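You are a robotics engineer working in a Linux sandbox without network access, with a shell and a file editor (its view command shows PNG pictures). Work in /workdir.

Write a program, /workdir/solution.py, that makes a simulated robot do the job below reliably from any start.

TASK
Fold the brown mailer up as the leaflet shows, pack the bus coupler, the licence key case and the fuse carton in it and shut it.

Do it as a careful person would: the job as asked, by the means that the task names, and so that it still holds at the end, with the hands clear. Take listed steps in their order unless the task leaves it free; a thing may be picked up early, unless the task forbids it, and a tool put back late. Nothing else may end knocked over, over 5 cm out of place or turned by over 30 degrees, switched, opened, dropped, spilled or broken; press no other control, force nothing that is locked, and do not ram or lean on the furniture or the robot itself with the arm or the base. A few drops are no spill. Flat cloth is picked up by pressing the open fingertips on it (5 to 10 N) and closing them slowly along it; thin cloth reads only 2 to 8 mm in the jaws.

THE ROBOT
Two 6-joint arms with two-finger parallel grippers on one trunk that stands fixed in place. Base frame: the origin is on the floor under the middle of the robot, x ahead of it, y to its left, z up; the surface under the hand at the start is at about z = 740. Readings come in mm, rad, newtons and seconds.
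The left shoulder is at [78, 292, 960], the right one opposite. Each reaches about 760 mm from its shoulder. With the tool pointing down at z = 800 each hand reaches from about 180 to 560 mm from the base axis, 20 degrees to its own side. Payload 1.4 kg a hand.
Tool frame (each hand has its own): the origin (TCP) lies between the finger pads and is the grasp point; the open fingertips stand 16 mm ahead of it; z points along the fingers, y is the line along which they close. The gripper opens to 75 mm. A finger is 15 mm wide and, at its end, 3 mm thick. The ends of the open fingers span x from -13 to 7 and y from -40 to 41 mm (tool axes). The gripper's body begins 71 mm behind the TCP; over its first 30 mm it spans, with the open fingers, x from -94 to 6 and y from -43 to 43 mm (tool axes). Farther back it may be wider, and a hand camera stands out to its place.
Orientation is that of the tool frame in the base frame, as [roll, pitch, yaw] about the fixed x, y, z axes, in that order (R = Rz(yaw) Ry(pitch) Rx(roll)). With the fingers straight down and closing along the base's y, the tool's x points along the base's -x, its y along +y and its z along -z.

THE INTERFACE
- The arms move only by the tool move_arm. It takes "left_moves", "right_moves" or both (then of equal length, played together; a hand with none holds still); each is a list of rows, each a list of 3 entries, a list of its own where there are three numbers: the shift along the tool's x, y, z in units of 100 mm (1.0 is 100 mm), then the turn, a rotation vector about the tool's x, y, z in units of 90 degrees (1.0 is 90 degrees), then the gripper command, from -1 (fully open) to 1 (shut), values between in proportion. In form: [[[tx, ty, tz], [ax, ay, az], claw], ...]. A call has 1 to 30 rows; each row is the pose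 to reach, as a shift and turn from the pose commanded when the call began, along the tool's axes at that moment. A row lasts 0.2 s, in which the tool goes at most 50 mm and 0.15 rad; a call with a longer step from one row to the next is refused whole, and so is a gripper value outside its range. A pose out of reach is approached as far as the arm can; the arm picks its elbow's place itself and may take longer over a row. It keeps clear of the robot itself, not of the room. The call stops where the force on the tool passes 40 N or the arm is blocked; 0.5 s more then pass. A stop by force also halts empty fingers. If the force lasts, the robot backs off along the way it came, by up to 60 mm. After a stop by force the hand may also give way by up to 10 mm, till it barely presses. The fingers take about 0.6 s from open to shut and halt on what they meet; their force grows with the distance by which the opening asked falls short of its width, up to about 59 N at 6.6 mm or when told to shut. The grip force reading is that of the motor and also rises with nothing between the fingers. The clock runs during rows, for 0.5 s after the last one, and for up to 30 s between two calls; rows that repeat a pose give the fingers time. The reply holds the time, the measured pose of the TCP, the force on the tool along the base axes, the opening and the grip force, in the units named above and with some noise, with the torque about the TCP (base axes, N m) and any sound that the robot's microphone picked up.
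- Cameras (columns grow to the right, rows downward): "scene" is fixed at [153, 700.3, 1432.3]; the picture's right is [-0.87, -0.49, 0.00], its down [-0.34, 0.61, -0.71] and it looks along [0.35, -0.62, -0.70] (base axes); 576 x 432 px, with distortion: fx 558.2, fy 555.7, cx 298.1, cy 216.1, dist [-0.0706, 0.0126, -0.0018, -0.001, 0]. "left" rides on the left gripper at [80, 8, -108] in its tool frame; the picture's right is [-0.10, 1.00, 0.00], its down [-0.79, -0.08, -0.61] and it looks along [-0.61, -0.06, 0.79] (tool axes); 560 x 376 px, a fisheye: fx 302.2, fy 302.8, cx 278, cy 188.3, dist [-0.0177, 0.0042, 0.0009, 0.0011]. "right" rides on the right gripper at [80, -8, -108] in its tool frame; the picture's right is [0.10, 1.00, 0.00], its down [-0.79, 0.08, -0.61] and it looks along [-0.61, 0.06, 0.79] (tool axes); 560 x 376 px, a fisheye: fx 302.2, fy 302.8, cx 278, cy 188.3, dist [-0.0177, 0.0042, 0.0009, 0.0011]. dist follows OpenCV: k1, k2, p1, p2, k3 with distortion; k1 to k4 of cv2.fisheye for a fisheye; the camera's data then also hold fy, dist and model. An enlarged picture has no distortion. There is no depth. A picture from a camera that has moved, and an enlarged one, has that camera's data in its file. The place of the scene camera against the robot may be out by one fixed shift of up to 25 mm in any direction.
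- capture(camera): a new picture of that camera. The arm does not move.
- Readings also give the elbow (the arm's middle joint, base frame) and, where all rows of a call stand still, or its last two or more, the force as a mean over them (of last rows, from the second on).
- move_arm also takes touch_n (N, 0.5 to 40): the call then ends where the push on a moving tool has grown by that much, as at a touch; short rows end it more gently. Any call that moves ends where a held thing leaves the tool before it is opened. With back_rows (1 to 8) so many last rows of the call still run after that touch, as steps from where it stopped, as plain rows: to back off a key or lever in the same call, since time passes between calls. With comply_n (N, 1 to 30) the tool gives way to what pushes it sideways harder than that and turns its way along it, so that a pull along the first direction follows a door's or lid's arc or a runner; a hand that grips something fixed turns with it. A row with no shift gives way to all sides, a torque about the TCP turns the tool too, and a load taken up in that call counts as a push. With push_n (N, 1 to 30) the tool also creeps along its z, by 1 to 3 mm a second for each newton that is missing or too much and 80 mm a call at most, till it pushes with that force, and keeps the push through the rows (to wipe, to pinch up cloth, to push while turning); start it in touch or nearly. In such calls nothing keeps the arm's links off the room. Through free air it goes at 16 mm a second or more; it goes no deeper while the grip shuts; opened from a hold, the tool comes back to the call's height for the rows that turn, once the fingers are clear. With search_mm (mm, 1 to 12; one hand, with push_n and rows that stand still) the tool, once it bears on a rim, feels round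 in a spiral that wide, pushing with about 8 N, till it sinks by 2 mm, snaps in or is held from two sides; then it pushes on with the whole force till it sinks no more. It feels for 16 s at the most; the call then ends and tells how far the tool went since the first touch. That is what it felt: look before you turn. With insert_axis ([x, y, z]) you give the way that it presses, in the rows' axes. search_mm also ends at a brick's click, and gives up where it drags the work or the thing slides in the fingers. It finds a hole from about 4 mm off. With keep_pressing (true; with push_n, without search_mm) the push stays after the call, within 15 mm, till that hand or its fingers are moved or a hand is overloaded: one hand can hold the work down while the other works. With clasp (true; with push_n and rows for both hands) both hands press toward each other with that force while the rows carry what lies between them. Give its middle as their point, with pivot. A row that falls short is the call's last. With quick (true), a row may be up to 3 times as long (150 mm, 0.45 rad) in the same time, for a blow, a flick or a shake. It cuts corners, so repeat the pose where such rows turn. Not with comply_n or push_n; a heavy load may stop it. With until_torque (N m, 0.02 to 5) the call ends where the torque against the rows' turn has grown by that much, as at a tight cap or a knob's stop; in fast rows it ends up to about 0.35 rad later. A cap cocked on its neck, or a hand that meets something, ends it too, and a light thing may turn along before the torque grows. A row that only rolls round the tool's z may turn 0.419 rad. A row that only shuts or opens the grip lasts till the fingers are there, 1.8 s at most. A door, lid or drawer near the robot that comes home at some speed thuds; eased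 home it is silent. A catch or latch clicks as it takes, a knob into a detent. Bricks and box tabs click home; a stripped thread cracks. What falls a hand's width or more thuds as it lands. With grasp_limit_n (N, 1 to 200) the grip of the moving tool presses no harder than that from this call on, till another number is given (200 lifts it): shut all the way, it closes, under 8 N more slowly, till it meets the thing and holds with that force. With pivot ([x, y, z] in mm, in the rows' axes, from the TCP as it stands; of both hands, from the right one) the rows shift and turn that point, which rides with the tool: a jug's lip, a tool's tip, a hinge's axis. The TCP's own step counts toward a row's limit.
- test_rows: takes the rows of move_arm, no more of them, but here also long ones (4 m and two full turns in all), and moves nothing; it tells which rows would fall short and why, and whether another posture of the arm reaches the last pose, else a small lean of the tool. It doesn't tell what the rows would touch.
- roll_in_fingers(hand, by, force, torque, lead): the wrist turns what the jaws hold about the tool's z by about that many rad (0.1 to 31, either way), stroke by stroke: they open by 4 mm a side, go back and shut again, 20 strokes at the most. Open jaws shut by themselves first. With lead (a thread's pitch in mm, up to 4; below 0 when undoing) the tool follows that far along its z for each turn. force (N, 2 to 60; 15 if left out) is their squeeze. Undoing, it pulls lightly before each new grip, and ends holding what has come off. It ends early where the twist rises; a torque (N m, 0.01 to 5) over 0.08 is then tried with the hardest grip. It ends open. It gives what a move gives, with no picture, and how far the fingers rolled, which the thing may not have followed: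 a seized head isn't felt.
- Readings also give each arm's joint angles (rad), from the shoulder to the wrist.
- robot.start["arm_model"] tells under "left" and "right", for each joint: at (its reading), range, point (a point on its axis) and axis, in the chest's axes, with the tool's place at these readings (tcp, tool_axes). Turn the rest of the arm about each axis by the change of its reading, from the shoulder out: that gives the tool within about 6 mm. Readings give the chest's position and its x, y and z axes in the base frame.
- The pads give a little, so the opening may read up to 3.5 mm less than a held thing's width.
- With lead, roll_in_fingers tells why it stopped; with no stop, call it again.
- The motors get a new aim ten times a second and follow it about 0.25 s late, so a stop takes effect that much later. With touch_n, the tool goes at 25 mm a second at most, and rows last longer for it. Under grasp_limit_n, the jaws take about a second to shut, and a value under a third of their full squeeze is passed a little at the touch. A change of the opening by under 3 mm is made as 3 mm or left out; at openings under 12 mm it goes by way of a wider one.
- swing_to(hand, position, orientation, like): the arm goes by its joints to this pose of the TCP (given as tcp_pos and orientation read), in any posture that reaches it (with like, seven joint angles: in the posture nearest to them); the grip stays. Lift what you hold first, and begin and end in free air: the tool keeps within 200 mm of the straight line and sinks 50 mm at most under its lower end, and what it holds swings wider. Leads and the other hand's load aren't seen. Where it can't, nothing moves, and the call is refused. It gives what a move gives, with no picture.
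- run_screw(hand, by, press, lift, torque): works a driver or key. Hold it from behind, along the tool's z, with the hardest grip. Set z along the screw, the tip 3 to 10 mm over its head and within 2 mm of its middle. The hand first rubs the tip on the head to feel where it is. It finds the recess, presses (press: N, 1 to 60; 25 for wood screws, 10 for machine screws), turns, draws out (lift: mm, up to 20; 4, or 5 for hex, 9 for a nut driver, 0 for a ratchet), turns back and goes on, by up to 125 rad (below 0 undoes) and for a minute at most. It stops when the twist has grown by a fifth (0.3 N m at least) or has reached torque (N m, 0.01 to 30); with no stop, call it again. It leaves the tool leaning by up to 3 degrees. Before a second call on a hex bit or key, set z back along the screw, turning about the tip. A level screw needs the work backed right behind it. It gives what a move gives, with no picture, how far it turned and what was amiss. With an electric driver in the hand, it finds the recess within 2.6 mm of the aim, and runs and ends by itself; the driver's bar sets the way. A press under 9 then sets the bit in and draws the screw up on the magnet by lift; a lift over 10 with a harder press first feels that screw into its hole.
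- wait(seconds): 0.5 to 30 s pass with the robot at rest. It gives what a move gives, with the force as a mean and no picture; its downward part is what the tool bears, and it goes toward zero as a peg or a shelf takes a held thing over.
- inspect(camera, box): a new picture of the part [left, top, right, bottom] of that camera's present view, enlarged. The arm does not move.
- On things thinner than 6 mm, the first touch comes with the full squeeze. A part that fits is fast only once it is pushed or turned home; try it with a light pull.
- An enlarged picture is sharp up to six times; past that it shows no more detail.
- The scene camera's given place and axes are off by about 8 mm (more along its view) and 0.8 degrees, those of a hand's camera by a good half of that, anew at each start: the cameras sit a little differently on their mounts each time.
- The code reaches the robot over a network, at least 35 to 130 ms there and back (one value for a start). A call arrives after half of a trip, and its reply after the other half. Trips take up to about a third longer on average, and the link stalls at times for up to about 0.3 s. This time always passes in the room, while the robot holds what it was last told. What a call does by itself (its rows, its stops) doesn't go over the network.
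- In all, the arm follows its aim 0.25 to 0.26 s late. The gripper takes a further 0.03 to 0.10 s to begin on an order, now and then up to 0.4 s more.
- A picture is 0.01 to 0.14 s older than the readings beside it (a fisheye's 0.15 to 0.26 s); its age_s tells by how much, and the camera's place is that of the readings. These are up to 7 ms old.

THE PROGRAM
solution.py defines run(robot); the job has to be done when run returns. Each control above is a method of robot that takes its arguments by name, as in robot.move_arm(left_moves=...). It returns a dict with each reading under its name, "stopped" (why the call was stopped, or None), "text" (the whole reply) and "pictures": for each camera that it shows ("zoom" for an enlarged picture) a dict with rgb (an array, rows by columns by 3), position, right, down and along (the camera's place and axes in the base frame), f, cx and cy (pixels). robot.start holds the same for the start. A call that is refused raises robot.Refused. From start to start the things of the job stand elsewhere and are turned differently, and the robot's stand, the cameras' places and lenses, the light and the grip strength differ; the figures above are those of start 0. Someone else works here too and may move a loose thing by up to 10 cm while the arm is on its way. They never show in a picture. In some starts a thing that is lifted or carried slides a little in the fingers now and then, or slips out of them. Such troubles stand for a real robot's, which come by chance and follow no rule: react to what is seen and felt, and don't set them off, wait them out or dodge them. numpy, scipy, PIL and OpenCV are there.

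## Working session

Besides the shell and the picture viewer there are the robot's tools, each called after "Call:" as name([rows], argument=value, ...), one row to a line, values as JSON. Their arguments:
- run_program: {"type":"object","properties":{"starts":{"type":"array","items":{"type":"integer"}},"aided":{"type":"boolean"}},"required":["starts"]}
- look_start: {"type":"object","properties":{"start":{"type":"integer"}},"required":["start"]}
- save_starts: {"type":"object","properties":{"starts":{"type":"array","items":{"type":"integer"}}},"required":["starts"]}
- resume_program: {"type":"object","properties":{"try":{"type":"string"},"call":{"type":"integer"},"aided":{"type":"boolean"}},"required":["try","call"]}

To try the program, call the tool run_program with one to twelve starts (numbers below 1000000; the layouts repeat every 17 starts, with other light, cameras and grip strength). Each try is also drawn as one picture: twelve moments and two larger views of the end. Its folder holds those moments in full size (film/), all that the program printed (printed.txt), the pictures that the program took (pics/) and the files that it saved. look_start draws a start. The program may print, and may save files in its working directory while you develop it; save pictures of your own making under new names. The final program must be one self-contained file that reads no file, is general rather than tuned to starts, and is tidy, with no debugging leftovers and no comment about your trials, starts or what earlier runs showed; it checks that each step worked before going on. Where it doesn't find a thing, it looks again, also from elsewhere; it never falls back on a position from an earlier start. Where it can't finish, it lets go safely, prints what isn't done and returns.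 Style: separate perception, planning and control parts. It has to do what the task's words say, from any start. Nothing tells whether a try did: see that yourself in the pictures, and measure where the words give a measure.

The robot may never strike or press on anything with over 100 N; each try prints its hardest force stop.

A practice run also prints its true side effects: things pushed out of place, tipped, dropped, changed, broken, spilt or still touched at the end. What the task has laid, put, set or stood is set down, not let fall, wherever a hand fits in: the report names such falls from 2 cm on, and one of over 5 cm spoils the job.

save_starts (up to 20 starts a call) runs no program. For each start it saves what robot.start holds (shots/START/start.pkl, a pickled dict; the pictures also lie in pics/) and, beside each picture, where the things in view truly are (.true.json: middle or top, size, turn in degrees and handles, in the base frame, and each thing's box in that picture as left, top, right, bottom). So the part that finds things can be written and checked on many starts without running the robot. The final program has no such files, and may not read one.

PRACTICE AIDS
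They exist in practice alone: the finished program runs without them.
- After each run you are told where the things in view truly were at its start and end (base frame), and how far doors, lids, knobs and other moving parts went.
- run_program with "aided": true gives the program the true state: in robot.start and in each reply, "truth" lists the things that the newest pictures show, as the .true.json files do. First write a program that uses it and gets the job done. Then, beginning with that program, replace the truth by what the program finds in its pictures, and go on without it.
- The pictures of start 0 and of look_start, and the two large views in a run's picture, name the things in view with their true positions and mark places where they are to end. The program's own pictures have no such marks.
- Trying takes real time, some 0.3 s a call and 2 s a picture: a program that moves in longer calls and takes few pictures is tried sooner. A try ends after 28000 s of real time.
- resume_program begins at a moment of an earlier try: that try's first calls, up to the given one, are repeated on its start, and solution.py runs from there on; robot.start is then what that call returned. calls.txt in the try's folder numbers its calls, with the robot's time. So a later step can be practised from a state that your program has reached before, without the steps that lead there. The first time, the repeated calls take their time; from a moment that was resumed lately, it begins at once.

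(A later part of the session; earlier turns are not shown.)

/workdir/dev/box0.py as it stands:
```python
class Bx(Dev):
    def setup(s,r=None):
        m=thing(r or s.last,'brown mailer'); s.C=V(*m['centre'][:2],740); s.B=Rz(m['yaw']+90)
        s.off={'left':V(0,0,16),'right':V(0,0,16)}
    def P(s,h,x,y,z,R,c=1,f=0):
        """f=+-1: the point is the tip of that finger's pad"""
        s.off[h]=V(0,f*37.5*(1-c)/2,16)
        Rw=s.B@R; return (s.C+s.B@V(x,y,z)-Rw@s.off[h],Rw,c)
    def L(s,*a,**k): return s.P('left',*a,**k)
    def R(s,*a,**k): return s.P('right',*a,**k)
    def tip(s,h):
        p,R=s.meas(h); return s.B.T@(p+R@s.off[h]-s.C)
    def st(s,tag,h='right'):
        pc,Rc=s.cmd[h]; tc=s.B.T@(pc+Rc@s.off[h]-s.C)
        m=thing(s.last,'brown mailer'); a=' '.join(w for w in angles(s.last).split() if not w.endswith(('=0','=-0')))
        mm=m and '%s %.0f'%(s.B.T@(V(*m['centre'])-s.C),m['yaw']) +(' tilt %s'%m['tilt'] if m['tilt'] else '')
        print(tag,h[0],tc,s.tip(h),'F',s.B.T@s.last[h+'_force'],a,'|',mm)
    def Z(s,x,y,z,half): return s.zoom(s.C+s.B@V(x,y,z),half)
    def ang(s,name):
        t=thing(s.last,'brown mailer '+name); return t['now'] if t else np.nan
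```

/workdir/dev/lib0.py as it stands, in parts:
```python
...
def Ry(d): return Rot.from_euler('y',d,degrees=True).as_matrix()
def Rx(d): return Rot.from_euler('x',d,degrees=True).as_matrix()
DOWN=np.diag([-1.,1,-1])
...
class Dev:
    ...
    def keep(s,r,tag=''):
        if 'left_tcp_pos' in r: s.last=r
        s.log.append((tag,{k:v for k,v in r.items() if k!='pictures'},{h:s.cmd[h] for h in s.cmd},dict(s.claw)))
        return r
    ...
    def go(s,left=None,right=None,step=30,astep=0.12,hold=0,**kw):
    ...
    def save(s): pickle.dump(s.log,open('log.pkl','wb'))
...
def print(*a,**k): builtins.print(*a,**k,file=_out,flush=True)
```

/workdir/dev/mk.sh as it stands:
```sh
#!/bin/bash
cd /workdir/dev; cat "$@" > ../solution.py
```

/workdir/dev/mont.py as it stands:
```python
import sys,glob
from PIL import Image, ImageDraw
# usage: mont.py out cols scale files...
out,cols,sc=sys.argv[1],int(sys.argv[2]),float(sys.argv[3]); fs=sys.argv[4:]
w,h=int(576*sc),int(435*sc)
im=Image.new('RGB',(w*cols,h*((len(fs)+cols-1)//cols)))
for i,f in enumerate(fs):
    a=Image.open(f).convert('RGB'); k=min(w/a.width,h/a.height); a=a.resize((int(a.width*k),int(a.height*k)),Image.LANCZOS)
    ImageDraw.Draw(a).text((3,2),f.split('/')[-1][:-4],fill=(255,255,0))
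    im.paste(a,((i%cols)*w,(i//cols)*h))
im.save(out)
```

Call:
run_program(starts=[10], aided=true)

```text
start 10: the program ran to its end; ended at 51 s after 44 calls; force stops 0; side effects: parcel box is still touched; picture: runs/006_start10/film.png
truly, at the start (base frame, mm): brown mailer middle [407.0, 117.0, 741.0], turned -96.0 degrees; bus coupler middle [555.0, -187.0, 748.0], turned 165.0 degrees; brown mailer inside top [411.0, 117.0, 743.0], turned -96.0 degrees; licence key case middle [351.0, -192.0, 748.0], turned -108.0 degrees; fuse carton middle [566.0, 302.0, 748.0], turned -129.0 degrees; earplugs middle [302.0, -460.0, 762.0], turned -90.0 degrees; brown mailer left front ear middle [333.0, 233.0, 741.0], turned to -0.0 degrees (shut 90.0, open 0.0); brown mailer left outer wall middle [419.0, 240.0, 741.0], turned to -0.0 degrees (shut 90.0, open 0.0); brown mailer front wall middle [321.0, 126.0, 741.0], turned to 0.0 degrees (shut 90.0, open 0.0); brown mailer left wall top middle [423.0, 279.0, 741.0], turned to -0.0 degrees (shut 90.0, open 0.0); brown mailer left inner wall middle [427.0, 317.0, 741.0], turned to -0.0 degrees (shut 90.0, open 0.0); brown mailer left back ear middle [503.0, 216.0, 741.0], turned to 0.0 degrees (shut 90.0, open 0.0); folded blue t-shirt middle [495.0, -412.0, 771.0], turned -89.0 degrees; brown mailer back wall middle [494.0, 108.0, 741.0], turned to -0.0 degrees (shut 90.0, open 0.0); brown mailer right front ear middle [312.0, 18.0, 741.0], turned to -0.0 degrees (shut 90.0, open 0.0); folded blue t-shirt middle [498.0, -408.0, 750.0], turned -91.0 degrees
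truly, at the end (base frame, mm): brown mailer middle [407.0, 117.0, 741.0], turned -96.0 degrees; bus coupler middle [555.0, -187.0, 748.0], turned 165.0 degrees; brown mailer inside top [411.0, 117.0, 743.0], turned -96.0 degrees; licence key case middle [351.0, -192.0, 748.0], turned -108.0 degrees; fuse carton middle [566.0, 302.0, 748.0], turned -129.0 degrees; brown mailer right inner wall middle [388.0, -83.0, 742.0], turned to 0.6 degrees (shut 90.0, open 0.0); brown mailer left outer wall middle [420.0, 241.0, 741.0], turned to 0.0 degrees (shut 90.0, open 0.0); brown mailer right wall top middle [392.0, -45.0, 742.0], turned to 0.4 degrees (shut 90.0, open 0.0); brown mailer left back ear middle [503.0, 216.0, 742.0], turned to 0.0 degrees (shut 90.0, open 0.0); brown mailer left front ear middle [333.0, 233.0, 742.0], turned to 0.0 degrees (shut 90.0, open 0.0); brown mailer back wall middle [494.0, 109.0, 741.0], turned to 0.0 degrees (shut 90.0, open 0.0); brown mailer front wall middle [321.0, 126.0, 741.0], turned to 0.0 degrees (shut 90.0, open 0.0); brown mailer left wall top middle [423.0, 279.0, 742.0], turned to -0.0 degrees (shut 90.0, open 0.0); brown mailer right outer wall middle [395.0, -6.0, 741.0], turned to -0.0 degrees (shut 90.0, open 0.0); brown mailer right back ear middle [482.0, 2.0, 742.0], turned to 0.0 degrees (shut 90.0, open 0.0); brown mailer left inner wall middle [427.0, 317.0, 742.0], turned to -0.0 degrees (shut 90.0, open 0.0)
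truly, parts that move: brown mailer left front ear turns from 90 (shut) to 0 (open) degrees: -0 at the start, -0 to -0 on the way, 0 at the end; brown mailer left outer wall turns from 90 (shut) to 0 (open) degrees: -0 at the start, -0 to -0 on the way, 0 at the end; brown mailer front wall turns from 90 (shut) to 0 (open) degrees: 0 at the start, 0 to 0 on the way, 0 at the end; brown mailer left wall top turns from 90 (shut) to 0 (open) degrees: -0 at the start, -0 to -0 on the way, -0 at the end; brown mailer left inner wall turns from 90 (shut) to 0 (open) degrees: -0 at the start, -0 to -0 on the way, -0 at the end; brown mailer left back ear turns from 90 (shut) to 0 (open) degrees: 0 at the start, 0 to 0 on the way, 0 at the end; brown mailer back wall turns from 90 (shut) to 0 (open) degrees: -0 at the start, -0 to -0 on the way, 0 at the end; brown mailer right front ear turns from 90 (shut) to 0 (open) degrees: -0 at the start, -0 to -0 on the way, -0 at the end
```

```bash
cd /workdir; R=$(ls -d runs/* | tail -1); cat $R/out.txt; python3 dev/mont.py tmp/a.png 4 0.7 $(ls $R/pics/*zoom.png | tail -8)
```

```text
tilt 15 (array([0.4, 0.8, 1.7, 0.6, 1.3, 0.5]), np.float64(0.9589529424453533))
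down r [  25. -245.   -3.] [  25.2 -244.8    1.6] F [-0.8 -0.9  2.1]  | [0. 0. 1.] -96
push r [  25. -221.   -3.] [  24.  -234.3    1.5] F [-1.7 -3.6  2.9]  | [0. 0. 1.] -96
lift r [  25. -221.    2.] [  23.  -229.4    2.2] F [-0.1 -0.5  1.9]  | [0. 0. 1.] -96
lift r [  25. -221.    6.] [  23.1 -229.1    2.9] F [ 4.2  0.3 -0.8]  | [0. 0. 1.] -96
lift r [  25. -221.   10.] [  23.3 -229.2    5.4] F [ 0.4 -0.4 -0.4] row=1 | [0. 0. 1.] -96
lift r [  25. -221.   15.] [  23.5 -229.3   10.2] F [ 0.3 -0.2  0. ] riw=1 rwt=1 row=2 | [0. 0. 1.] -96
lift r [  25. -221.   22.] [  26.  -226.9   18.2] F [ 0.5 -0.3 -0.1] riw=1 rwt=1 | [0. 0. 1.] -96
tilt 30 (array([0.3, 0.7, 1.8, 0.4, 1.1, 0.4]), np.float64(1.0525877652525801))
down r [  25. -245.   -3.] [  25.5 -244.4    3. ] F [-1.  -0.4  3.4] riw=1 rwt=1 | [0. 0. 1.] -96
push r [  25. -221.   -3.] [  25.7 -236.5    2.9] F [-0.6 -4.8  6.2] riw=1 rwt=1 | [0. 0. 1.] -96
lift r [  25. -221.    2.] [  24.2 -229.6    3.9] F [-1.7 -2.2  0.9] riw=1 rwt=1 | [0. 0. 1.] -96
lift r [  25. -221.    6.] [  24.4 -229.6    4.2] F [ 0.3 -1.6  0. ] riw=1 rwt=1 | [0. 0. 1.] -96
lift r [  25. -221.   10.] [  24.1 -229.4    4.7] F [ 0.4 -2.6 -0.4] riw=1 rwt=1 | [0. 0. 1.] -96
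lift r [  25. -221.   15.] [  24.5 -229.5    9.4] F [ 0.5 -1.2 -1.3] riw=1 rwt=1 row=2 | [0. 0. 1.] -96
lift r [  25. -221.   22.] [  24.4 -229.2   16.5] F [ 1.1 -0.7 -0.6] riw=2 rwt=2 row=4 | [0. 0. 1.] -96
away r [  25. -255.   22.] [  23.8 -254.8   19.4] F [ 0.4  0.2 -1.3] riw=1 rwt=1 | [0. 0. 1.] -96
tilt 45 (array([0.2, 0.7, 1.9, 0.2, 0.8, 0.4]), np.float64(0.7866859429891951))
down r [  25. -245.   -3.] [  24.9 -245.     4. ] F [-1.4 -0.8  3.3] riw=1 rwt=1 | [0. 0. 1.] -96
push r [  25. -221.   -3.] [  30.3 -229.1    4.3] F [-1.1 -3.5  2.5] riw=1 rwt=1 row=1 | [0. 0. 1.] -96
lift r [  25. -221.    2.] [  29.9 -226.4    4.7] F [ 0.1 -1.3  1.8] riw=1 rwt=1 row=2 | [0. 0. 1.] -96
lift r [  25. -221.    6.] [  29.8 -226.1    5. ] F [ 1.4 -0.6  0.1] riw=1 rwt=1 row=2 | [0. 0. 1.] -96
lift r [  25. -221.   10.] [  28.1 -225.2    6.7] F [1.4 0.4 0.1] riw=1 rwt=1 row=3 | [0. 0. 1.] -96
lift r [  25. -221.   15.] [  27.1 -225.2   11.6] F [ 0.7 -1.1 -0.9] riw=2 rwt=2 row=4 | [0. 0. 1.] -96
lift r [  25. -221.   22.] [  26.5 -225.1   18. ] F [ 1.  -1.4 -0.3] riw=2 rwt=3 row=6 | [0. 0. 1.] -96
away r [  25. -255.   22.] [  24.6 -252.8   19.7] F [ 1.7  1.5 -1.2] riw=1 rwt=1 | [0. 0. 1.] -96
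tilt 60 (array([0.1, 0.8, 2. , 0.1, 0.6, 0.3]), np.float64(0.5155057898938841))
down r [  25. -245.   -3.] [  24.3 -244.1    4.6] F [-2.6 -0.8  3.7] riw=1 rwt=1 | [0. 0. 1.] -96
push r [  25. -221.   -3.] [  30.9 -231.6    5.4] F [ 0.  -5.8  6.6] riw=1 | [0. 0. 1.] -96
lift r [  25. -221.    2.] [  31.2 -231.5    5.7] F [ 1.4 -6.5  2.3] riw=1 | [0. 0. 1.] -96
lift r [  25. -221.    6.] [  31.3 -231.5    5.8] F [ 1.  -5.2  3.4] riw=1 | [0. 0. 1.] -96
lift r [  25. -221.   10.] [  30.6 -231.5    6. ] F [ 1.5 -4.7 -0.5] riw=1 | [0. 0. 1.] -96
lift r [  25. -221.   15.] [  27.7 -231.6    7.8] F [ 0.6 -3.  -1.3]  | [0. 0. 1.] -96
lift r [  25. -221.   22.] [  25.1 -222.6   17.8] F [ 1.  -0.1 -1.1] riw=1 | [0. 0. 1.] -96
```

View /workdir/tmp/a.png

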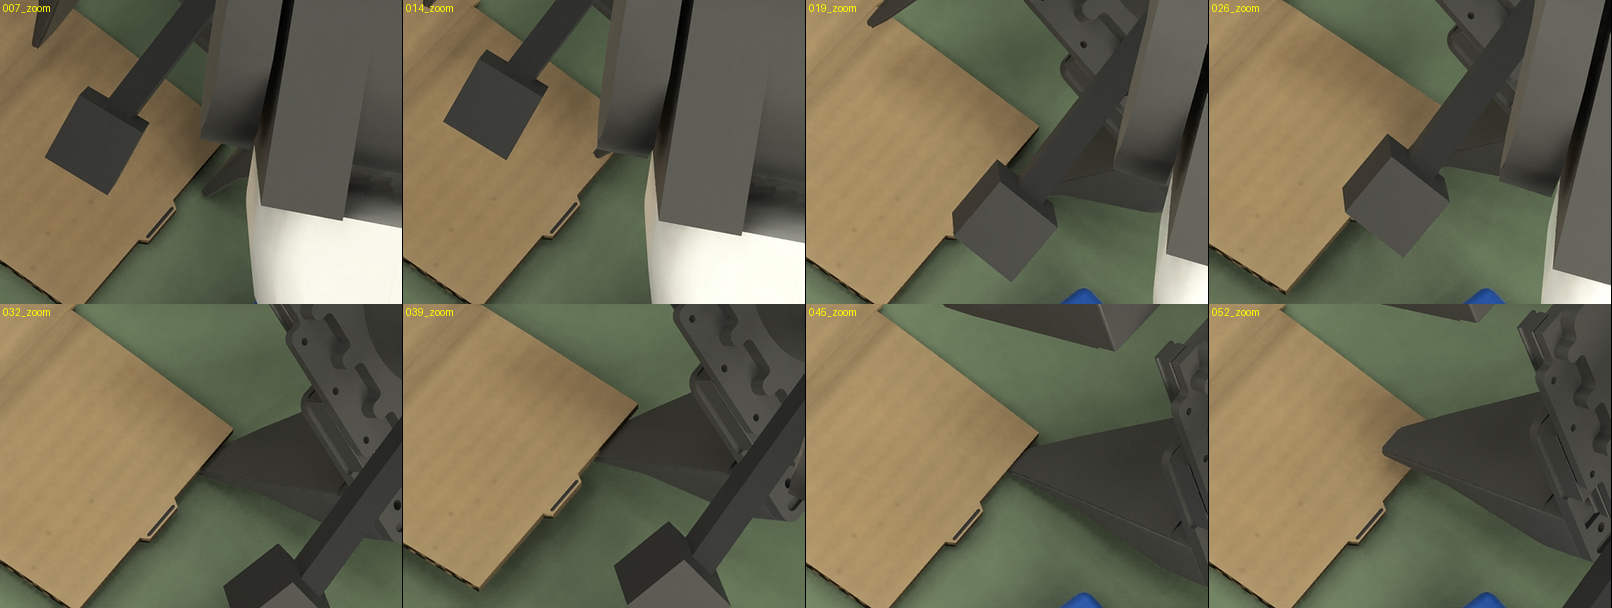

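```bash
cd /workdir/dev; cat > e4.py <<'E'
def run(robot):
    d=Bx(robot); d.setup()
    RL=Rx(-45)@DOWN
    RR=Rx(40)@DOWN
    d.go(left=d.L(0,75,30,RL),right=d.R(25,-245,30,RR,-1,-1),hold=2)
    d.go(left=d.L(0,75,-20,RL),right=d.R(25,-245,-3,RR,-1,-1),step=8,hold=1)
    d.go(right=d.R(25,-218,-2,RR,-1,-1),step=4,hold=1); d.st('push')
    for th in (8,16,24,32,40):
        t=np.radians(th)
        d.go(right=d.R(20,-88-130*np.cos(t),130*np.sin(t),RR,-1,-1),step=6); d.st('lift%d'%th)
    t=np.radians(50)
    d.go(right=d.R(0,-88-120*np.cos(t),120*np.sin(t),RR,1),step=8,hold=2); d.st('pinch')
    for th in (60,70,80,90):
        t=np.radians(th)
        d.go(right=d.R(0,-88-120*np.cos(t),120*np.sin(t),Rx(90-th)@DOWN,1),step=8); d.st('fold%d'%th)
    d.Z(0,-88,60,200)
    d.go(right=d.R(0,-88,120,DOWN,-1),hold=3); d.st('open')
    d.go(right=d.R(0,-110,200,Rx(20)@DOWN,-1)); d.st('free')
    d.Z(0,-88,60,200)
    for s in (2,8,20):
        d.keep(robot.wait(seconds=s)); d.st('wait')
    RR=Rx(55)@DOWN
    d.go(right=d.R(0,-260,200,RR,1)); d.go(right=d.R(0,-260,20,RR,1)); d.st('low')
    for thm in (90,110,130,150,170):
        d.go(right=d.R(0,-170,15,RR,1)); d.st('low')
        path=[]
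        for th in range(20,thm+1,5):
            t=np.radians(th); path.append(d.R(0,-88-58*np.cos(t)-4*np.sin(t),58*np.sin(t)-4*np.cos(t),Rx(55 if th<100 else 55-(th-100)*.4)@DOWN,1))
        d.path({'right':path+path[-1:]*2}); d.st('fold%d'%thm)
        d.Z(0,-88,60,200)
        d.path({'right':path[::-1]}); d.go(right=d.R(0,-170,15,RR,1)); d.st('free')
        d.keep(robot.wait(seconds=5)); d.st('wait')
    d.Z(0,-88,60,200)
    d.save()
E
./mk.sh lib0.py kin.py box0.py e4.py
```

```text
(no output)
```

Call:
run_program(starts=[10], aided=true)

```text
start 10: the program ran to its end; ended at 151 s after 55 calls; force stops 0; side effects: parcel box is still touched; picture: runs/007_start10/film.png
truly, at the start (base frame, mm): brown mailer middle [407.0, 117.0, 741.0], turned -96.0 degrees; bus coupler middle [555.0, -187.0, 748.0], turned 165.0 degrees; brown mailer inside top [411.0, 117.0, 743.0], turned -96.0 degrees; licence key case middle [351.0, -192.0, 748.0], turned -108.0 degrees; fuse carton middle [566.0, 302.0, 748.0], turned -129.0 degrees; earplugs middle [302.0, -460.0, 762.0], turned -90.0 degrees; brown mailer left front ear middle [333.0, 233.0, 741.0], turned to -0.0 degrees (shut 90.0, open 0.0); brown mailer left outer wall middle [419.0, 240.0, 741.0], turned to -0.0 degrees (shut 90.0, open 0.0); brown mailer front wall middle [321.0, 126.0, 741.0], turned to 0.0 degrees (shut 90.0, open 0.0); brown mailer left wall top middle [423.0, 279.0, 741.0], turned to -0.0 degrees (shut 90.0, open 0.0); brown mailer left inner wall middle [427.0, 317.0, 741.0], turned to -0.0 degrees (shut 90.0, open 0.0); brown mailer left back ear middle [503.0, 216.0, 741.0], turned to 0.0 degrees (shut 90.0, open 0.0); folded blue t-shirt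 middle [495.0, -412.0, 771.0], turned -89.0 degrees; brown mailer back wall middle [494.0, 108.0, 741.0], turned to -0.0 degrees (shut 90.0, open 0.0); brown mailer right front ear middle [312.0, 18.0, 741.0], turned to -0.0 degrees (shut 90.0, open 0.0); folded blue t-shirt middle [498.0, -408.0, 750.0], turned -91.0 degrees
truly, at the end (base frame, mm): brown mailer middle [409.0, 117.0, 741.0], turned -95.0 degrees; bus coupler middle [555.0, -187.0, 748.0], turned 165.0 degrees; brown mailer inside top [413.0, 117.0, 743.0], turned -95.0 degrees; licence key case middle [351.0, -192.0, 748.0], turned -108.0 degrees; fuse carton middle [566.0, 302.0, 748.0], turned -129.0 degrees; brown mailer right inner wall middle [391.0, -83.0, 742.0], turned to 0.0 degrees (shut 90.0, open 0.0); brown mailer right wall top middle [395.0, -45.0, 741.0], turned to 0.0 degrees (shut 90.0, open 0.0); brown mailer left outer wall middle [419.0, 241.0, 741.0], turned to 0.0 degrees (shut 90.0, open 0.0); brown mailer right outer wall middle [398.0, -6.0, 741.0], turned to -0.0 degrees (shut 90.0, open 0.0); brown mailer left wall top middle [423.0, 279.0, 742.0], turned to -0.0 degrees (shut 90.0, open 0.0); brown mailer left back ear middle [503.0, 217.0, 742.0], turned to 0.0 degrees (shut 90.0, open 0.0); brown mailer left front ear middle [333.0, 232.0, 742.0], turned to 0.0 degrees (shut 90.0, open 0.0); brown mailer back wall middle [496.0, 110.0, 741.0], turned to 0.0 degrees (shut 90.0, open 0.0); brown mailer right front ear middle [314.0, 17.0, 742.0], turned to -0.0 degrees (shut 90.0, open 0.0); brown mailer right back ear middle [485.0, 3.0, 742.0], turned to -0.0 degrees (shut 90.0, open 0.0); brown mailer left inner wall middle [426.0, 317.0, 742.0], turned to -0.0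 degrees (shut 90.0, open 0.0)
truly, parts that move: brown mailer left front ear turns from 90 (shut) to 0 (open) degrees: -0 at the start, -0 to -0 on the way, 0 at the end; brown mailer left outer wall turns from 90 (shut) to 0 (open) degrees: -0 at the start, -0 to -0 on the way, 0 at the end; brown mailer front wall turns from 90 (shut) to 0 (open) degrees: 0 at the start, 0 to 0 on the way, 0 at the end; brown mailer left wall top turns from 90 (shut) to 0 (open) degrees: -0 at the start, -0 to -0 on the way, -0 at the end; brown mailer left inner wall turns from 90 (shut) to 0 (open) degrees: -0 at the start, -0 to -0 on the way, -0 at the end; brown mailer left back ear turns from 90 (shut) to 0 (open) degrees: 0 at the start, 0 to 0 on the way, 0 at the end; brown mailer back wall turns from 90 (shut) to 0 (open) degrees: -0 at the start, -0 to -0 on the way, 0 at the end; brown mailer right front ear turns from 90 (shut) to 0 (open) degrees: -0 at the start, -0 to -0 on the way, -0 at the end
```

```bash
cd /workdir; R=$(ls -d runs/* | tail -1); cat $R/out.txt; python3 dev/mont.py tmp/a.png 4 0.7 $(ls $R/pics/*zoom.png | tail -8)
```

```text
push r [  25. -218.   -2.] [  29.4 -229.1    3.9] F [-1.  -5.2  5.5]  | [2.  0.2 1. ] -95
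lift8 r [  20.  -216.7   18.1] [  17.3 -220.9   13.6] F [-0.7 -1.  -0.2]  | [1.9 1.2 1. ] -95
lift16 r [  20.  -213.    35.8] [  20.2 -217.3   31.4] F [ 2.   0.8 -1.8]  | [1.9 1.2 1. ] -95
lift24 r [  20.  -206.8   52.9] [  18.9 -209.3   49.8] F [ 0.  -0.3 -0.1]  | [1.9 1.2 1. ] -95
lift32 r [  20.  -198.2   68.9] [  19.3 -200.7   66. ] F [-0.3 -1.2 -0.2]  | [1.9 1.2 1. ] -95
lift40 r [  20.  -187.6   83.6] [  19.1 -189.5   81.1] F [-0.7  0.1 -1.3]  | [1.9 1.2 1. ] -95
pinch r [   0.  -165.1   91.9] [   0.4 -167.    91.1] F [ 1.6 -0.2 -0.2]  | [1.9 1.2 1. ] -95
fold60 r [  -0.  -148.   103.9] [   0.5 -149.5  105.7] F [-2.9 -2.3 -0.5]  | [1.9 1.2 1. ] -95
fold70 r [  -0.  -129.   112.8] [   0.5 -129.7  114.5] F [-3.1 -2.8 -1.1]  | [1.9 1.2 1. ] -95
fold80 r [  -0.  -108.8  118.2] [  -0.  -109.6  119.5] F [-3.  -3.4  0.4]  | [1.9 1.2 1. ] -95
fold90 r [ -0. -88. 120.] [  0.7 -87.7 120.1] F [-5.6 -5.9 -2.1]  | [1.9 1.2 1. ] -95
open r [ -0. -88. 120.] [  1.5 -86.9 120.6] F [ 1.1 -0.6  0.6]  | [1.9 1.2 1. ] -95
free r [   0. -110.  200.] [  -0.4 -110.6  194.7] F [4.3 3.8 1.8]  | [1.9 1.2 1. ] -95
wait r [   0. -110.  200.] [  -0.2 -110.9  194.6] F [1.1 1.4 0.6]  | [1.9 1.2 1. ] -95
wait r [   0. -110.  200.] [  -0.2 -111.   194.7] F [ 1.6  2.  -0.1]  | [1.9 1.2 1. ] -95
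wait r [   0. -110.  200.] [  -0.3 -111.1  195. ] F [1.4 0.4 1.1]  | [2.  0.2 1. ] -95
low r [  -0. -260.   20.] [   0.7 -261.2   20.5] F [-2.4  0.4  1.9]  | [2.  0.2 1. ] -95
low r [  -0. -170.   15.] [   1.1 -170.6   16.3] F [-2.6 -0.9  2.8]  | [2.  0.2 1. ] -95
fold90 r [ -0. -92.  58.] [ -0.4 -93.4  57.6] F [ 0.2 -0.2  0.8]  | [2.  0.2 1. ] -95
free r [  -0. -170.   15.] [   0.3 -171.1   12.1] F [ 1.2  0.6 -1.5]  | [2.  0.2 1. ] -95
wait r [  -0. -170.   15.] [   0.1 -171.    12. ] F [ 0.7  0.4 -0.3]  | [2.  0.2 1. ] -95
low r [  -0. -170.   15.] [   0.1 -171.    12. ] F [ 1.5  0.3 -0.5]  | [2.  0.2 1. ] -95
fold110 r [ -0.  -71.9  55.9] [  0.6 -72.9  58.4] F [-1.2 -1.   0.8]  | [2.  0.2 1. ] -95
free r [  -0. -170.   15.] [  -1.7 -169.6   12.1] F [-1.2  1.7 -0.5]  | [2.  0.2 1. ] -95
wait r [  -0. -170.   15.] [  -1.9 -169.3   12.1] F [0.7 0.7 0.2]  | [2.  0.2 1. ] -95
low r [  -0. -170.   15.] [  -1.9 -169.3   12.1] F [ 0.5 -0.1 -0.8]  | [2.  0.2 1. ] -95
fold130 r [  0.  -53.8  47. ] [  1.2 -54.7  49.6] F [-1.8 -0.4  0.7]  | [2.  0.2 1. ] -95
free r [  -0. -170.   15.] [  -0.8 -169.8   11.4] F [ 1.1  1.7 -2. ]  | [2.  0.2 1. ] -95
wait r [  -0. -170.   15.] [  -0.9 -169.7   11.3] F [0.3 0.1 0. ]  | [2.  0.2 1. ] -95
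low r [  -0. -170.   15.] [  -0.9 -169.7   11.3] F [ 0.7  0.9 -1.1]  | [2.  0.2 1. ] -95
fold150 r [ -0.  -39.8  32.5] [  1.1 -39.6  35. ] F [-1.3 -1.5  0.8]  | [2.  0.2 1. ] -95
free r [  -0. -170.   15.] [  -0.8 -170.2   11.9] F [ 1.   0.2 -1.4]  | [2.  0.2 1. ] -95
wait r [  -0. -170.   15.] [  -0.9 -170.2   11.9] F [-0.4 -0.4 -1.7]  | [2.  0.2 1. ] -95
low r [  -0. -170.   15.] [  -0.9 -170.2   11.9] F [ 0.5  1.  -0.5]  | [2.  0.2 1. ] -95
fold170 r [ -0.  -31.6  14. ] [  0.1 -32.5  16.6] F [ 0.1 -0.9  0.5]  | [2.  0.2 1. ] -95
free r [  -0. -170.   15.] [   0.1 -169.9   12.4] F [ 2.4  0.2 -0.3]  | [2.  0.2 1. ] -95
wait r [  -0. -170.   15.] [   0.9 -170.4   12.3] F [ 0.8  0.5 -1.4]  | [2.  0.2 1. ] -95
```

View /workdir/tmp/a.png

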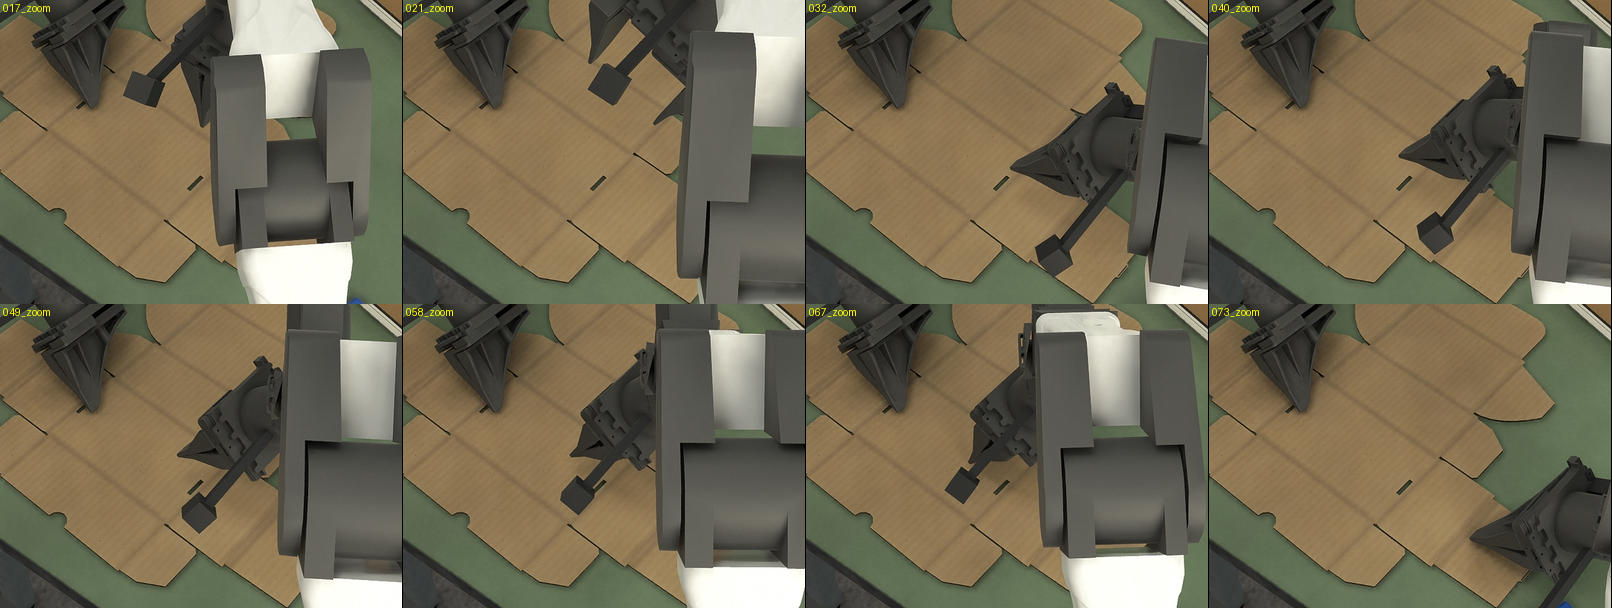

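```bash
cd /workdir/dev; cat > e5.py <<'E'
def run(robot):
    d=Bx(robot); d.setup()
    RL=Rx(-30)@DOWN
    d.go(left=d.L(0,40,30,RL),right=d.R(25,-245,40,DOWN,-1,-1),hold=2)
    d.go(left=d.L(0,40,-22,RL),step=8)
    for tilt,roll,push,step in ((0,0,18,2),(10,0,18,2),(20,0,18,2),(30,0,18,2),(40,0,18,2),(10,0,18,6),(20,0,18,6),(30,0,18,6),(20,10,18,6),(20,-10,18,6),(35,10,18,6),(35,-10,18,6),(45,10,18,6),(45,-10,18,6)):
        RR=Rx(tilt)@DOWN@Ry(roll); 
        d.go(right=d.R(25,-245,25,RR,-1,-1))
        d.go(right=d.R(25,-245,-2,RR,-1,-1),step=8,hold=1); a=d.tip('right')
        d.go(right=d.R(25,-235+push,0,RR,-1,-1),step=4,hold=1); b=d.tip('right'); s0=d.ang('right outer wall')
        d.go(right=d.R(25,-235+push+3,22,RR,-1,-1),step=step,hold=1)
        print((tilt,roll,push,step),a,b,s0,end=' '); d.st('')
        d.go(right=d.R(25,-255,30,RR,-1,-1),step=8)
        # press flat again
        d.go(right=d.R(25,-225,25,RR,-1,-1)); d.go(right=d.R(25,-225,-6,RR,-1,-1),step=10); d.go(right=d.R(25,-225,25,RR,-1,-1))
    d.save()
E
./mk.sh lib0.py kin.py box0.py e5.py
```

```text
(no output)
```

Call:
run_program(starts=[10], aided=true)

```text
start 10: the program ran to its end; ended at 176 s after 114 calls; force stops 1, the hardest at 40 N; side effects: none; picture: runs/008_start10/film.png
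truly, at the start (base frame, mm): brown mailer middle [407.0, 117.0, 741.0], turned -96.0 degrees; bus coupler middle [555.0, -187.0, 748.0], turned 165.0 degrees; brown mailer inside top [411.0, 117.0, 743.0], turned -96.0 degrees; licence key case middle [351.0, -192.0, 748.0], turned -108.0 degrees; fuse carton middle [566.0, 302.0, 748.0], turned -129.0 degrees; earplugs middle [302.0, -460.0, 762.0], turned -90.0 degrees; brown mailer left front ear middle [333.0, 233.0, 741.0], turned to -0.0 degrees (shut 90.0, open 0.0); brown mailer left outer wall middle [419.0, 240.0, 741.0], turned to -0.0 degrees (shut 90.0, open 0.0); brown mailer front wall middle [321.0, 126.0, 741.0], turned to 0.0 degrees (shut 90.0, open 0.0); brown mailer left wall top middle [423.0, 279.0, 741.0], turned to -0.0 degrees (shut 90.0, open 0.0); brown mailer left inner wall middle [427.0, 317.0, 741.0], turned to -0.0 degrees (shut 90.0, open 0.0); brown mailer left back ear middle [503.0, 216.0, 741.0], turned to 0.0 degrees (shut 90.0, open 0.0); folded blue t-shirt middle [495.0, -412.0, 771.0], turned -89.0 degrees; brown mailer back wall middle [494.0, 108.0, 741.0], turned to -0.0 degrees (shut 90.0, open 0.0); brown mailer right front ear middle [312.0, 18.0, 741.0], turned to -0.0 degrees (shut 90.0, open 0.0); folded blue t-shirt middle [498.0, -408.0, 750.0], turned -91.0 degrees
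truly, at the end (base frame, mm): brown mailer middle [411.0, 134.0, 742.0], turned -97.0 degrees; bus coupler middle [555.0, -187.0, 748.0], turned 165.0 degrees; brown mailer inside top [415.0, 134.0, 743.0], turned -97.0 degrees; licence key case middle [351.0, -192.0, 748.0], turned -108.0 degrees; fuse carton middle [566.0, 302.0, 748.0], turned -129.0 degrees; brown mailer right inner wall middle [388.0, -65.0, 742.0], turned to 0.0 degrees (shut 90.0, open 0.0); brown mailer right wall top middle [393.0, -27.0, 742.0], turned to -0.0 degrees (shut 90.0, open 0.0); brown mailer front wall middle [325.0, 144.0, 742.0], turned to 0.0 degrees (shut 90.0, open 0.0); brown mailer back wall middle [498.0, 124.0, 742.0], turned to -0.0 degrees (shut 90.0, open 0.0); brown mailer left outer wall middle [425.0, 258.0, 742.0], turned to 0.0 degrees (shut 90.0, open 0.0); brown mailer left back ear middle [509.0, 232.0, 742.0], turned to 0.0 degrees (shut 90.0, open 0.0); brown mailer left front ear middle [339.0, 251.0, 742.0], turned to 0.0 degrees (shut 90.0, open 0.0); brown mailer right outer wall middle [397.0, 11.0, 742.0], turned to 0.0 degrees (shut 90.0, open 0.0); brown mailer left wall top middle [430.0, 296.0, 742.0], turned to 0.0 degrees (shut 90.0, open 0.0); brown mailer right back ear middle [484.0, 18.0, 742.0], turned to 0.0 degrees (shut 90.0, open 0.0); brown mailer right front ear middle [314.0, 37.0, 742.0], turned to -0.0 degrees (shut 90.0, open 0.0)
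truly, parts that move: brown mailer left front ear turns from 90 (shut) to 0 (open) degrees: -0 at the start, -0 to -0 on the way, 0 at the end; brown mailer left outer wall turns from 90 (shut) to 0 (open) degrees: -0 at the start, -0 to -0 on the way, 0 at the end; brown mailer front wall turns from 90 (shut) to 0 (open) degrees: 0 at the start, 0 to 0.1 on the way, 0 at the end; brown mailer left wall top turns from 90 (shut) to 0 (open) degrees: -0 at the start, -0 to -0 on the way, 0 at the end; brown mailer left inner wall turns from 90 (shut) to 0 (open) degrees: -0 at the start, -0 to -0 on the way, -0 at the end; brown mailer left back ear turns from 90 (shut) to 0 (open) degrees: 0 at the start, 0 to 0 on the way, 0 at the end; brown mailer back wall turns from 90 (shut) to 0 (open) degrees: -0 at the start, -0 to -0 on the way, -0 at the end; brown mailer right front ear turns from 90 (shut) to 0 (open) degrees: -0 at the start, -0 to -0 on the way, -0 at the end
```

```bash
cd /workdir; R=$(ls -d runs/* | tail -1); cat $R/out.txt
```

```text
(0, 0, 18, 2) [  26.7 -245.6    3.6] [  26.5 -223.4    5.5] -0.0  r [  25. -214.   22.] [  26.1 -217.6   18.4] F [-0.1  0.4  0.6]  | [ 1.1 -0.9  1. ] -96
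(10, 0, 18, 2) [  26.  -244.8    1.1] [  24.3 -229.8    1. ] 0.0  r [  25. -214.   22.] [  23.9 -229.1   16.7] F [-0.1 -2.4 -0.8] riw=2 rwt=2 row=4 | [ 1.1 -0.9  1. ] -96
(20, 0, 18, 2) [  26.3 -244.9    2.3] [  23.9 -230.5    2.2] 0.0  r [  25. -214.   22.] [  23.8 -229.7   15.1] F [-0.6 -2.9 -1.6] riw=2 rwt=2 row=3 | [ 1.2 -1.9  1. ] -96
(30, 0, 18, 2) [  25.5 -243.7    3. ] [  26.2 -231.     3.2] 0.0  r [  25. -214.   22.] [  24.7 -218.6   18. ] F [ 0.  -0.2  0.6]  | [ 1.2 -1.9  1. ] -96
(40, 0, 18, 2) [  25.9 -244.6    3.8] [  29.6 -231.4    4. ] 0.0  r [  25. -214.   22.] [  24.9 -218.8   17.2] F [ 1.9  1.5 -1.5]  | [ 1.2 -1.9  1. ] -96
(10, 0, 18, 6) [  26.2 -245.1    1. ] [  23.6 -230.3    1. ] 0.0  r [  25. -214.   22.] [  23.7 -229.5   16.9] F [-0.5 -3.3  0.9] riw=2 rwt=2 row=4 | [ 1.2 -1.9  1. ] -96
(20, 0, 18, 6) [  26.4 -244.1    2.3] [  24.7 -230.8    2.1] 0.0  r [  25. -214.   22.] [  24.8 -230.    14.5] F [ 0.3 -3.5 -0.2] riw=2 rwt=2 row=3 | [ 1.2 -1.9  1. ] -96
(30, 0, 18, 6) [  25.6 -244.1    3. ] [  25.6 -231.4    3.4] 0.0  r [  25. -214.   22.] [  25.1 -218.2   18.9] F [ 0.1  0.8 -0.1]  | [ 1.2 -1.9  1. ] -96
(20, 10, 18, 6) [  25.8 -245.6    2.3] [  24.1 -231.2    2.5] 0.0  r [  25. -214.   22.] [  24.1 -230.9   14.8] F [ 0.9 -2.7 -0.7] riw=2 rwt=2 row=3 | [ 1.2 -1.9  1. ] -96
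(20, -10, 18, 6) [  26.  -245.3    4. ] [  24.4 -231.3    3.9] 0.0  r [  25. -214.   22.] [  24.4 -230.2   15.6] F [ 0.9 -2.  -1.5] riw=1 rwt=2 row=3 | [ 1.2 -1.9  1. ] -96
(35, 10, 18, 6) [  25.1 -244.4    3.5] [  26.4 -232.5    3.8] 0.0  r [  25. -214.   22.] [  22.7 -218.1   16.8] F [ 1.5  0.1 -0.5]  | [ 1.2 -1.9  1. ] -96
STOP stopped in row 6 (right hand): the force on the tool passed its limit at 40 N (the readings are from after the stop); the commanded pose is now the measured one
(35, -10, 18, 6) [  25.5 -243.4    5.1] [  24.9 -236.5    5.7] 0.0  r [  25. -214.   22.] [  23.7 -215.4   18.3] F [-0.3 -0.4 -0.6]  | [2.  0.2 2. ] -96
(45, 10, 18, 6) [  25.8 -243.7    3.9] [  27.8 -217.9    4.3] 0.0  r [  25. -214.   22.] [  25.2 -214.2   18.6] F [ 1.7  0.2 -0.2]  | [ 2.3 16.3  2. ] -96
(45, -10, 18, 6) [  25.2 -242.3    5.9] [  28.3 -220.8    6.4] 0.0  r [  25. -214.   22.] [  24.5 -214.9   18.6] F [-1.6 -0.7 -0.2]  | [ 2.2 17.3  2. ] -97
```

```bash
cd /workdir/dev; python3 - <<'E'
import pickle
L=pickle.load(open('../runs/008_start10/log.pkl','rb'))
for i,(tag,r,cmd,claw) in enumerate(L):
    if r['stopped']: print(i,i%8,r['text'],L[i-1][1]['right_tcp_pos'])
s=open('e4.py').read()
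s=s.replace("RR=Rx(40)@DOWN","RR=Rx(15)@DOWN").replace("d.R(20,-88-130*np.cos(t),130*np.sin(t),RR,-1,-1)","d.R(25,-88-130*np.cos(t),130*np.sin(t),Rx(15+th*.6)@DOWN,-1,-1)")
s=s.replace("d.R(0,-88-120*np.cos(t),120*np.sin(t),RR,1)","d.R(0,-88-120*np.cos(t),120*np.sin(t),Rx(40)@DOWN,1)")
open('e4.py','w').write(s)
E
./mk.sh lib0.py kin.py box0.py e4.py
```

```text
92 4 time: 145.7
left_tcp_pos: [412.3, 159.6, 759.7]
left_orientation: [-2.555, -0.021, 3.056]
left_force: [0.5, 0.5, 0.4]
left_moment: [-0.08, 0.07, 0.04]
left_gripper_width: 0.0
left_grip_force: 41.0
left_joint angles: [0.129, 0.846, 0.0, 1.672, 0.616, 0.983, 0.052]
left_elbow: [276.1, 272.0, 1135.0]
right_tcp_pos: [407.1, -98.7, 779.9]
right_orientation: [2.534, 0.136, 2.925]
right_force: [-0.5, -0.9, -0.2]
right_moment: [0.0, 0.04, -0.02]
right_gripper_width: 75.0
right_grip_force: 0.0
right_joint angles: [0.286, 0.599, 0.0, 2.061, 0.052, 1.108, 0.562]
right_elbow: [222.1, -252.0, 1178.2]
right joints allow a turn about the tool's z of: [1.396, -2.793]
chest position: [-0.0, 0.1, 960.1]
chest axes: [[1.0, 0.0, 0.0], [0.0, 1.0, 0.0], [0.0, 0.0, 1.0]]
stops so far: 1, the hardest at 40 N
stopped in row 6 (right hand): the force on the tool passed its limit at 40 N (the readings are from after the stop); the commanded pose is now the measured one [406.3, -106.0, 779.6]
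```

Call:
run_program(starts=[10], aided=true)

```text
start 10: the program ran to its end; ended at 151 s after 55 calls; force stops 0; side effects: parcel box is still touched; picture: runs/009_start10/film.png
truly, at the start (base frame, mm): brown mailer middle [407.0, 117.0, 741.0], turned -96.0 degrees; bus coupler middle [555.0, -187.0, 748.0], turned 165.0 degrees; brown mailer inside top [411.0, 117.0, 743.0], turned -96.0 degrees; licence key case middle [351.0, -192.0, 748.0], turned -108.0 degrees; fuse carton middle [566.0, 302.0, 748.0], turned -129.0 degrees; earplugs middle [302.0, -460.0, 762.0], turned -90.0 degrees; brown mailer left front ear middle [333.0, 233.0, 741.0], turned to -0.0 degrees (shut 90.0, open 0.0); brown mailer left outer wall middle [419.0, 240.0, 741.0], turned to -0.0 degrees (shut 90.0, open 0.0); brown mailer front wall middle [321.0, 126.0, 741.0], turned to 0.0 degrees (shut 90.0, open 0.0); brown mailer left wall top middle [423.0, 279.0, 741.0], turned to -0.0 degrees (shut 90.0, open 0.0); brown mailer left inner wall middle [427.0, 317.0, 741.0], turned to -0.0 degrees (shut 90.0, open 0.0); brown mailer left back ear middle [503.0, 216.0, 741.0], turned to 0.0 degrees (shut 90.0, open 0.0); folded blue t-shirt middle [495.0, -412.0, 771.0], turned -89.0 degrees; brown mailer back wall middle [494.0, 108.0, 741.0], turned to -0.0 degrees (shut 90.0, open 0.0); brown mailer right front ear middle [312.0, 18.0, 741.0], turned to -0.0 degrees (shut 90.0, open 0.0); folded blue t-shirt middle [498.0, -408.0, 750.0], turned -91.0 degrees
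truly, at the end (base frame, mm): brown mailer middle [408.0, 116.0, 741.0], turned -96.0 degrees; bus coupler middle [555.0, -187.0, 748.0], turned 165.0 degrees; brown mailer inside top [412.0, 115.0, 743.0], turned -96.0 degrees; licence key case middle [351.0, -192.0, 748.0], turned -108.0 degrees; fuse carton middle [566.0, 302.0, 748.0], turned -129.0 degrees; brown mailer right inner wall middle [387.0, -84.0, 744.0], turned to -1.4 degrees (shut 90.0, open 0.0); brown mailer right wall top middle [391.0, -46.0, 742.0], turned to 5.1 degrees (shut 90.0, open 0.0); brown mailer left outer wall middle [420.0, 239.0, 742.0], turned to 0.0 degrees (shut 90.0, open 0.0); brown mailer right outer wall middle [395.0, -8.0, 741.0], turned to -0.0 degrees (shut 90.0, open 0.0); brown mailer left wall top middle [424.0, 278.0, 742.0], turned to -0.0 degrees (shut 90.0, open 0.0); brown mailer left back ear middle [504.0, 214.0, 742.0], turned to 0.0 degrees (shut 90.0, open 0.0); brown mailer left front ear middle [334.0, 232.0, 742.0], turned to 0.0 degrees (shut 90.0, open 0.0); brown mailer right back ear middle [482.0, 0.0, 742.0], turned to -0.0 degrees (shut 90.0, open 0.0); brown mailer back wall middle [494.0, 107.0, 741.0], turned to 0.0 degrees (shut 90.0, open 0.0); brown mailer right front ear middle [311.0, 17.0, 742.0], turned to -0.0 degrees (shut 90.0, open 0.0); brown mailer left inner wall middle [428.0, 316.0, 742.0], turned to -0.0 degrees (shut 90.0, open 0.0)
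truly, parts that move: brown mailer left front ear turns from 90 (shut) to 0 (open) degrees: -0 at the start, -0 to -0 on the way, 0 at the end; brown mailer left outer wall turns from 90 (shut) to 0 (open) degrees: -0 at the start, -0 to 0.1 on the way, 0 at the end; brown mailer front wall turns from 90 (shut) to 0 (open) degrees: 0 at the start, 0 to 0 on the way, 0 at the end; brown mailer left wall top turns from 90 (shut) to 0 (open) degrees: -0 at the start, -0 to -0 on the way, -0 at the end; brown mailer left inner wall turns from 90 (shut) to 0 (open) degrees: -0 at the start, -0 to -0 on the way, -0 at the end; brown mailer left back ear turns from 90 (shut) to 0 (open) degrees: 0 at the start, 0 to 0 on the way, 0 at the end; brown mailer back wall turns from 90 (shut) to 0 (open) degrees: -0 at the start, -0 to -0 on the way, 0 at the end; brown mailer right front ear turns from 90 (shut) to 0 (open) degrees: -0 at the start, -0 to -0 on the way, -0 at the end
```

```bash
cd /workdir; R=$(ls -d runs/* | tail -1); cat $R/out.txt | sed 's/\[[^]]*\] \[/[/'; python3 dev/mont.py tmp/a.png 4 0.7 $(ls $R/pics/*zoom.png | tail -8)
```

```text
push r [  25.1 -229.8    1.5] F [-1.  -1.9  2.2]  | [ 1.1 -0.9  1. ] -96
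lift8 r [  24.1 -229.7   12.8] F [ 0.7 -1.6  0. ] riw=1 rwt=1 row=3 | [ 1.1 -0.9  1. ] -96
lift16 r [  23.4 -227.5   29.8] F [ 0.3 -2.1  0. ] riw=4 rwt=5 row=6 | [ 0.1 -1.   1. ] -96
lift24 r [  23.6 -221.9   47.6] F [ 0.4 -2.4  0.1] riw=9 rwt=9 row=9 | [ 0.1 -1.   1. ] -96
lift32 r [  23.8 -213.9   63.3] F [ 4.7 -1.9  0.2] riw=14 rwt=14 row=11 | [ 0.1 -1.   1. ] -96
lift40 r [  26.6 -192.9   81.6] F [ 4.4  1.9 -1.3] riw=-2 rwt=5 | [ 0.1 -1.   1. ] -96
pinch r [   1.1 -168.1   90. ] F [ 1.5 -0.2 -0.2] riw=-2 rwt=5 | [ 0.1 -1.   1. ] -96
fold60 r [   1.2 -148.5  106.5] F [ 2.9  0.4 -0.7] rwt=5 riw=-2 | [ 0.1 -1.   1. ] -96
fold70 r [   0.4 -129.4  114.7] F [ 0.6 -1.2  0. ] rwt=5 riw=-2 | [ 0.1 -1.   1. ] -96
fold80 r [  -0.4 -109.6  119.3] F [-3.2 -3.6  0.4] rwt=5 riw=-2 | [ 0.1 -1.   1. ] -96
fold90 r [  0.5 -87.6 119.4] F [-5.2 -4.4 -0.5] rwt=5 | [ 0.1 -1.   1. ] -96
open r [ -0.2 -88.7 117. ] F [1.  1.2 0.5] rwt=5 | [ 0.1 -1.   1. ] -96
free r [  -1.1 -110.5  195.2] F [5.1 3.2 1.1]  | [ 0.1 -1.   1. ] -96
wait r [  -1.1 -110.5  195. ] F [ 0.2  0.6 -0.7]  | [ 0.1 -1.   1. ] -96
wait r [  -1.1 -110.6  195.1] F [ 1.3  1.7 -0.2]  | [ 0.1 -1.   1. ] -96
wait r [  -1.2 -110.7  195.4] F [ 0.8 -0.   0. ]  | [ 0.1 -1.   1. ] -96
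low r [   1.  -261.5   20.3] F [-1.  -0.5  2.8] riw=-2 rwt=5 | [ 1.1 -0.9  1. ] -96
low r [   1.2 -170.5   16.8] F [-1.2 -0.5  0.2] riw=-2 rwt=5 | [ 1.1 -0.9  1. ] -96
fold90 r [ -0.6 -93.3  57.7] F [-0.2 -0.3  1.1] rwt=5 riw=-2 | [ 1.1 -0.9  1. ] -96
free r [   0.6 -170.9   11.9] F [-0.6  0.9 -1. ] riw=-2 rwt=5 | [ 1.1 -0.9  1. ] -96
wait r [   0.2 -170.6   11.8] F [ 0.7  0.3 -0.9] riw=-2 rwt=5 | [ 1.1 -0.9  1. ] -96
low r [   0.2 -170.6   11.9] F [ 0.7 -0.1 -0.8] riw=-2 rwt=5 | [ 1.1 -0.9  1. ] -96
fold110 r [  0.6 -72.8  58.3] F [ 0.2 -1.1 -0.1] rwt=5 | [ 1.1 -0.9  1. ] -96
free r [  -1.3 -169.    12.8] F [ 1.7  0.7 -2.9] riw=-2 rwt=5 | [ 1.1 -0.9  1. ] -96
wait r [  -1.4 -168.9   12.7] F [1.1 0.7 0.1] riw=-2 rwt=5 | [ 1.1 -0.9  1. ] -96
low r [  -1.4 -168.9   12.7] F [ 0.9 -0.1 -0.9] riw=-2 rwt=5 | [ 1.1 -0.9  1. ] -96
fold130 r [  0.8 -54.4  49.5] F [-1.9 -0.4  0.8] rwt=5 | [ 1.1 -0.9  1. ] -96
free r [  -1.  -170.    11.4] F [ 1.2  0.6 -1.2] riw=-2 rwt=5 | [ 1.1 -0.9  1. ] -96
wait r [  -1.1 -169.9   11.3] F [ 0.6 -0.3 -1.2] riw=-2 rwt=5 | [ 1.1 -0.9  1. ] -96
low r [  -1.1 -169.9   11.3] F [ 0.2 -0.4 -1.1] riw=-2 rwt=5 | [ 1.1 -0.9  1. ] -96
fold150 r [  1.5 -39.8  34.6] F [-2.3 -0.5 -1. ] rwt=5 | [ 1.1 -0.9  1. ] -96
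free r [  -0.3 -170.9   11.9] F [ 0.5  1.  -0.4] riw=-2 rwt=5 | [ 1.1 -0.9  1. ] -96
wait r [  -0.5 -170.7   11.9] F [ 1.1  0.  -0.4] riw=-2 rwt=5 | [ 1.1 -0.9  1. ] -96
low r [  -0.5 -170.7   11.9] F [0.6 0.8 0.1] riw=-2 rwt=5 | [ 1.1 -0.9  1. ] -96
fold170 r [  0.4 -32.2  16.1] F [-0.6 -0.7  1. ] rwt=5 | [ 1.1 -0.9  1. ] -96
free r [   0.9 -170.7   11.7] F [ 0.4  0.1 -0.1] riw=-1 rwt=5 | [ 1.1 -0.9  1. ] -96
wait r [   0.9 -170.6   11.9] F [ 0.5  0.4 -0.7] riw=-1 rwt=5 | [ 1.1 -0.9  1. ] -96
```

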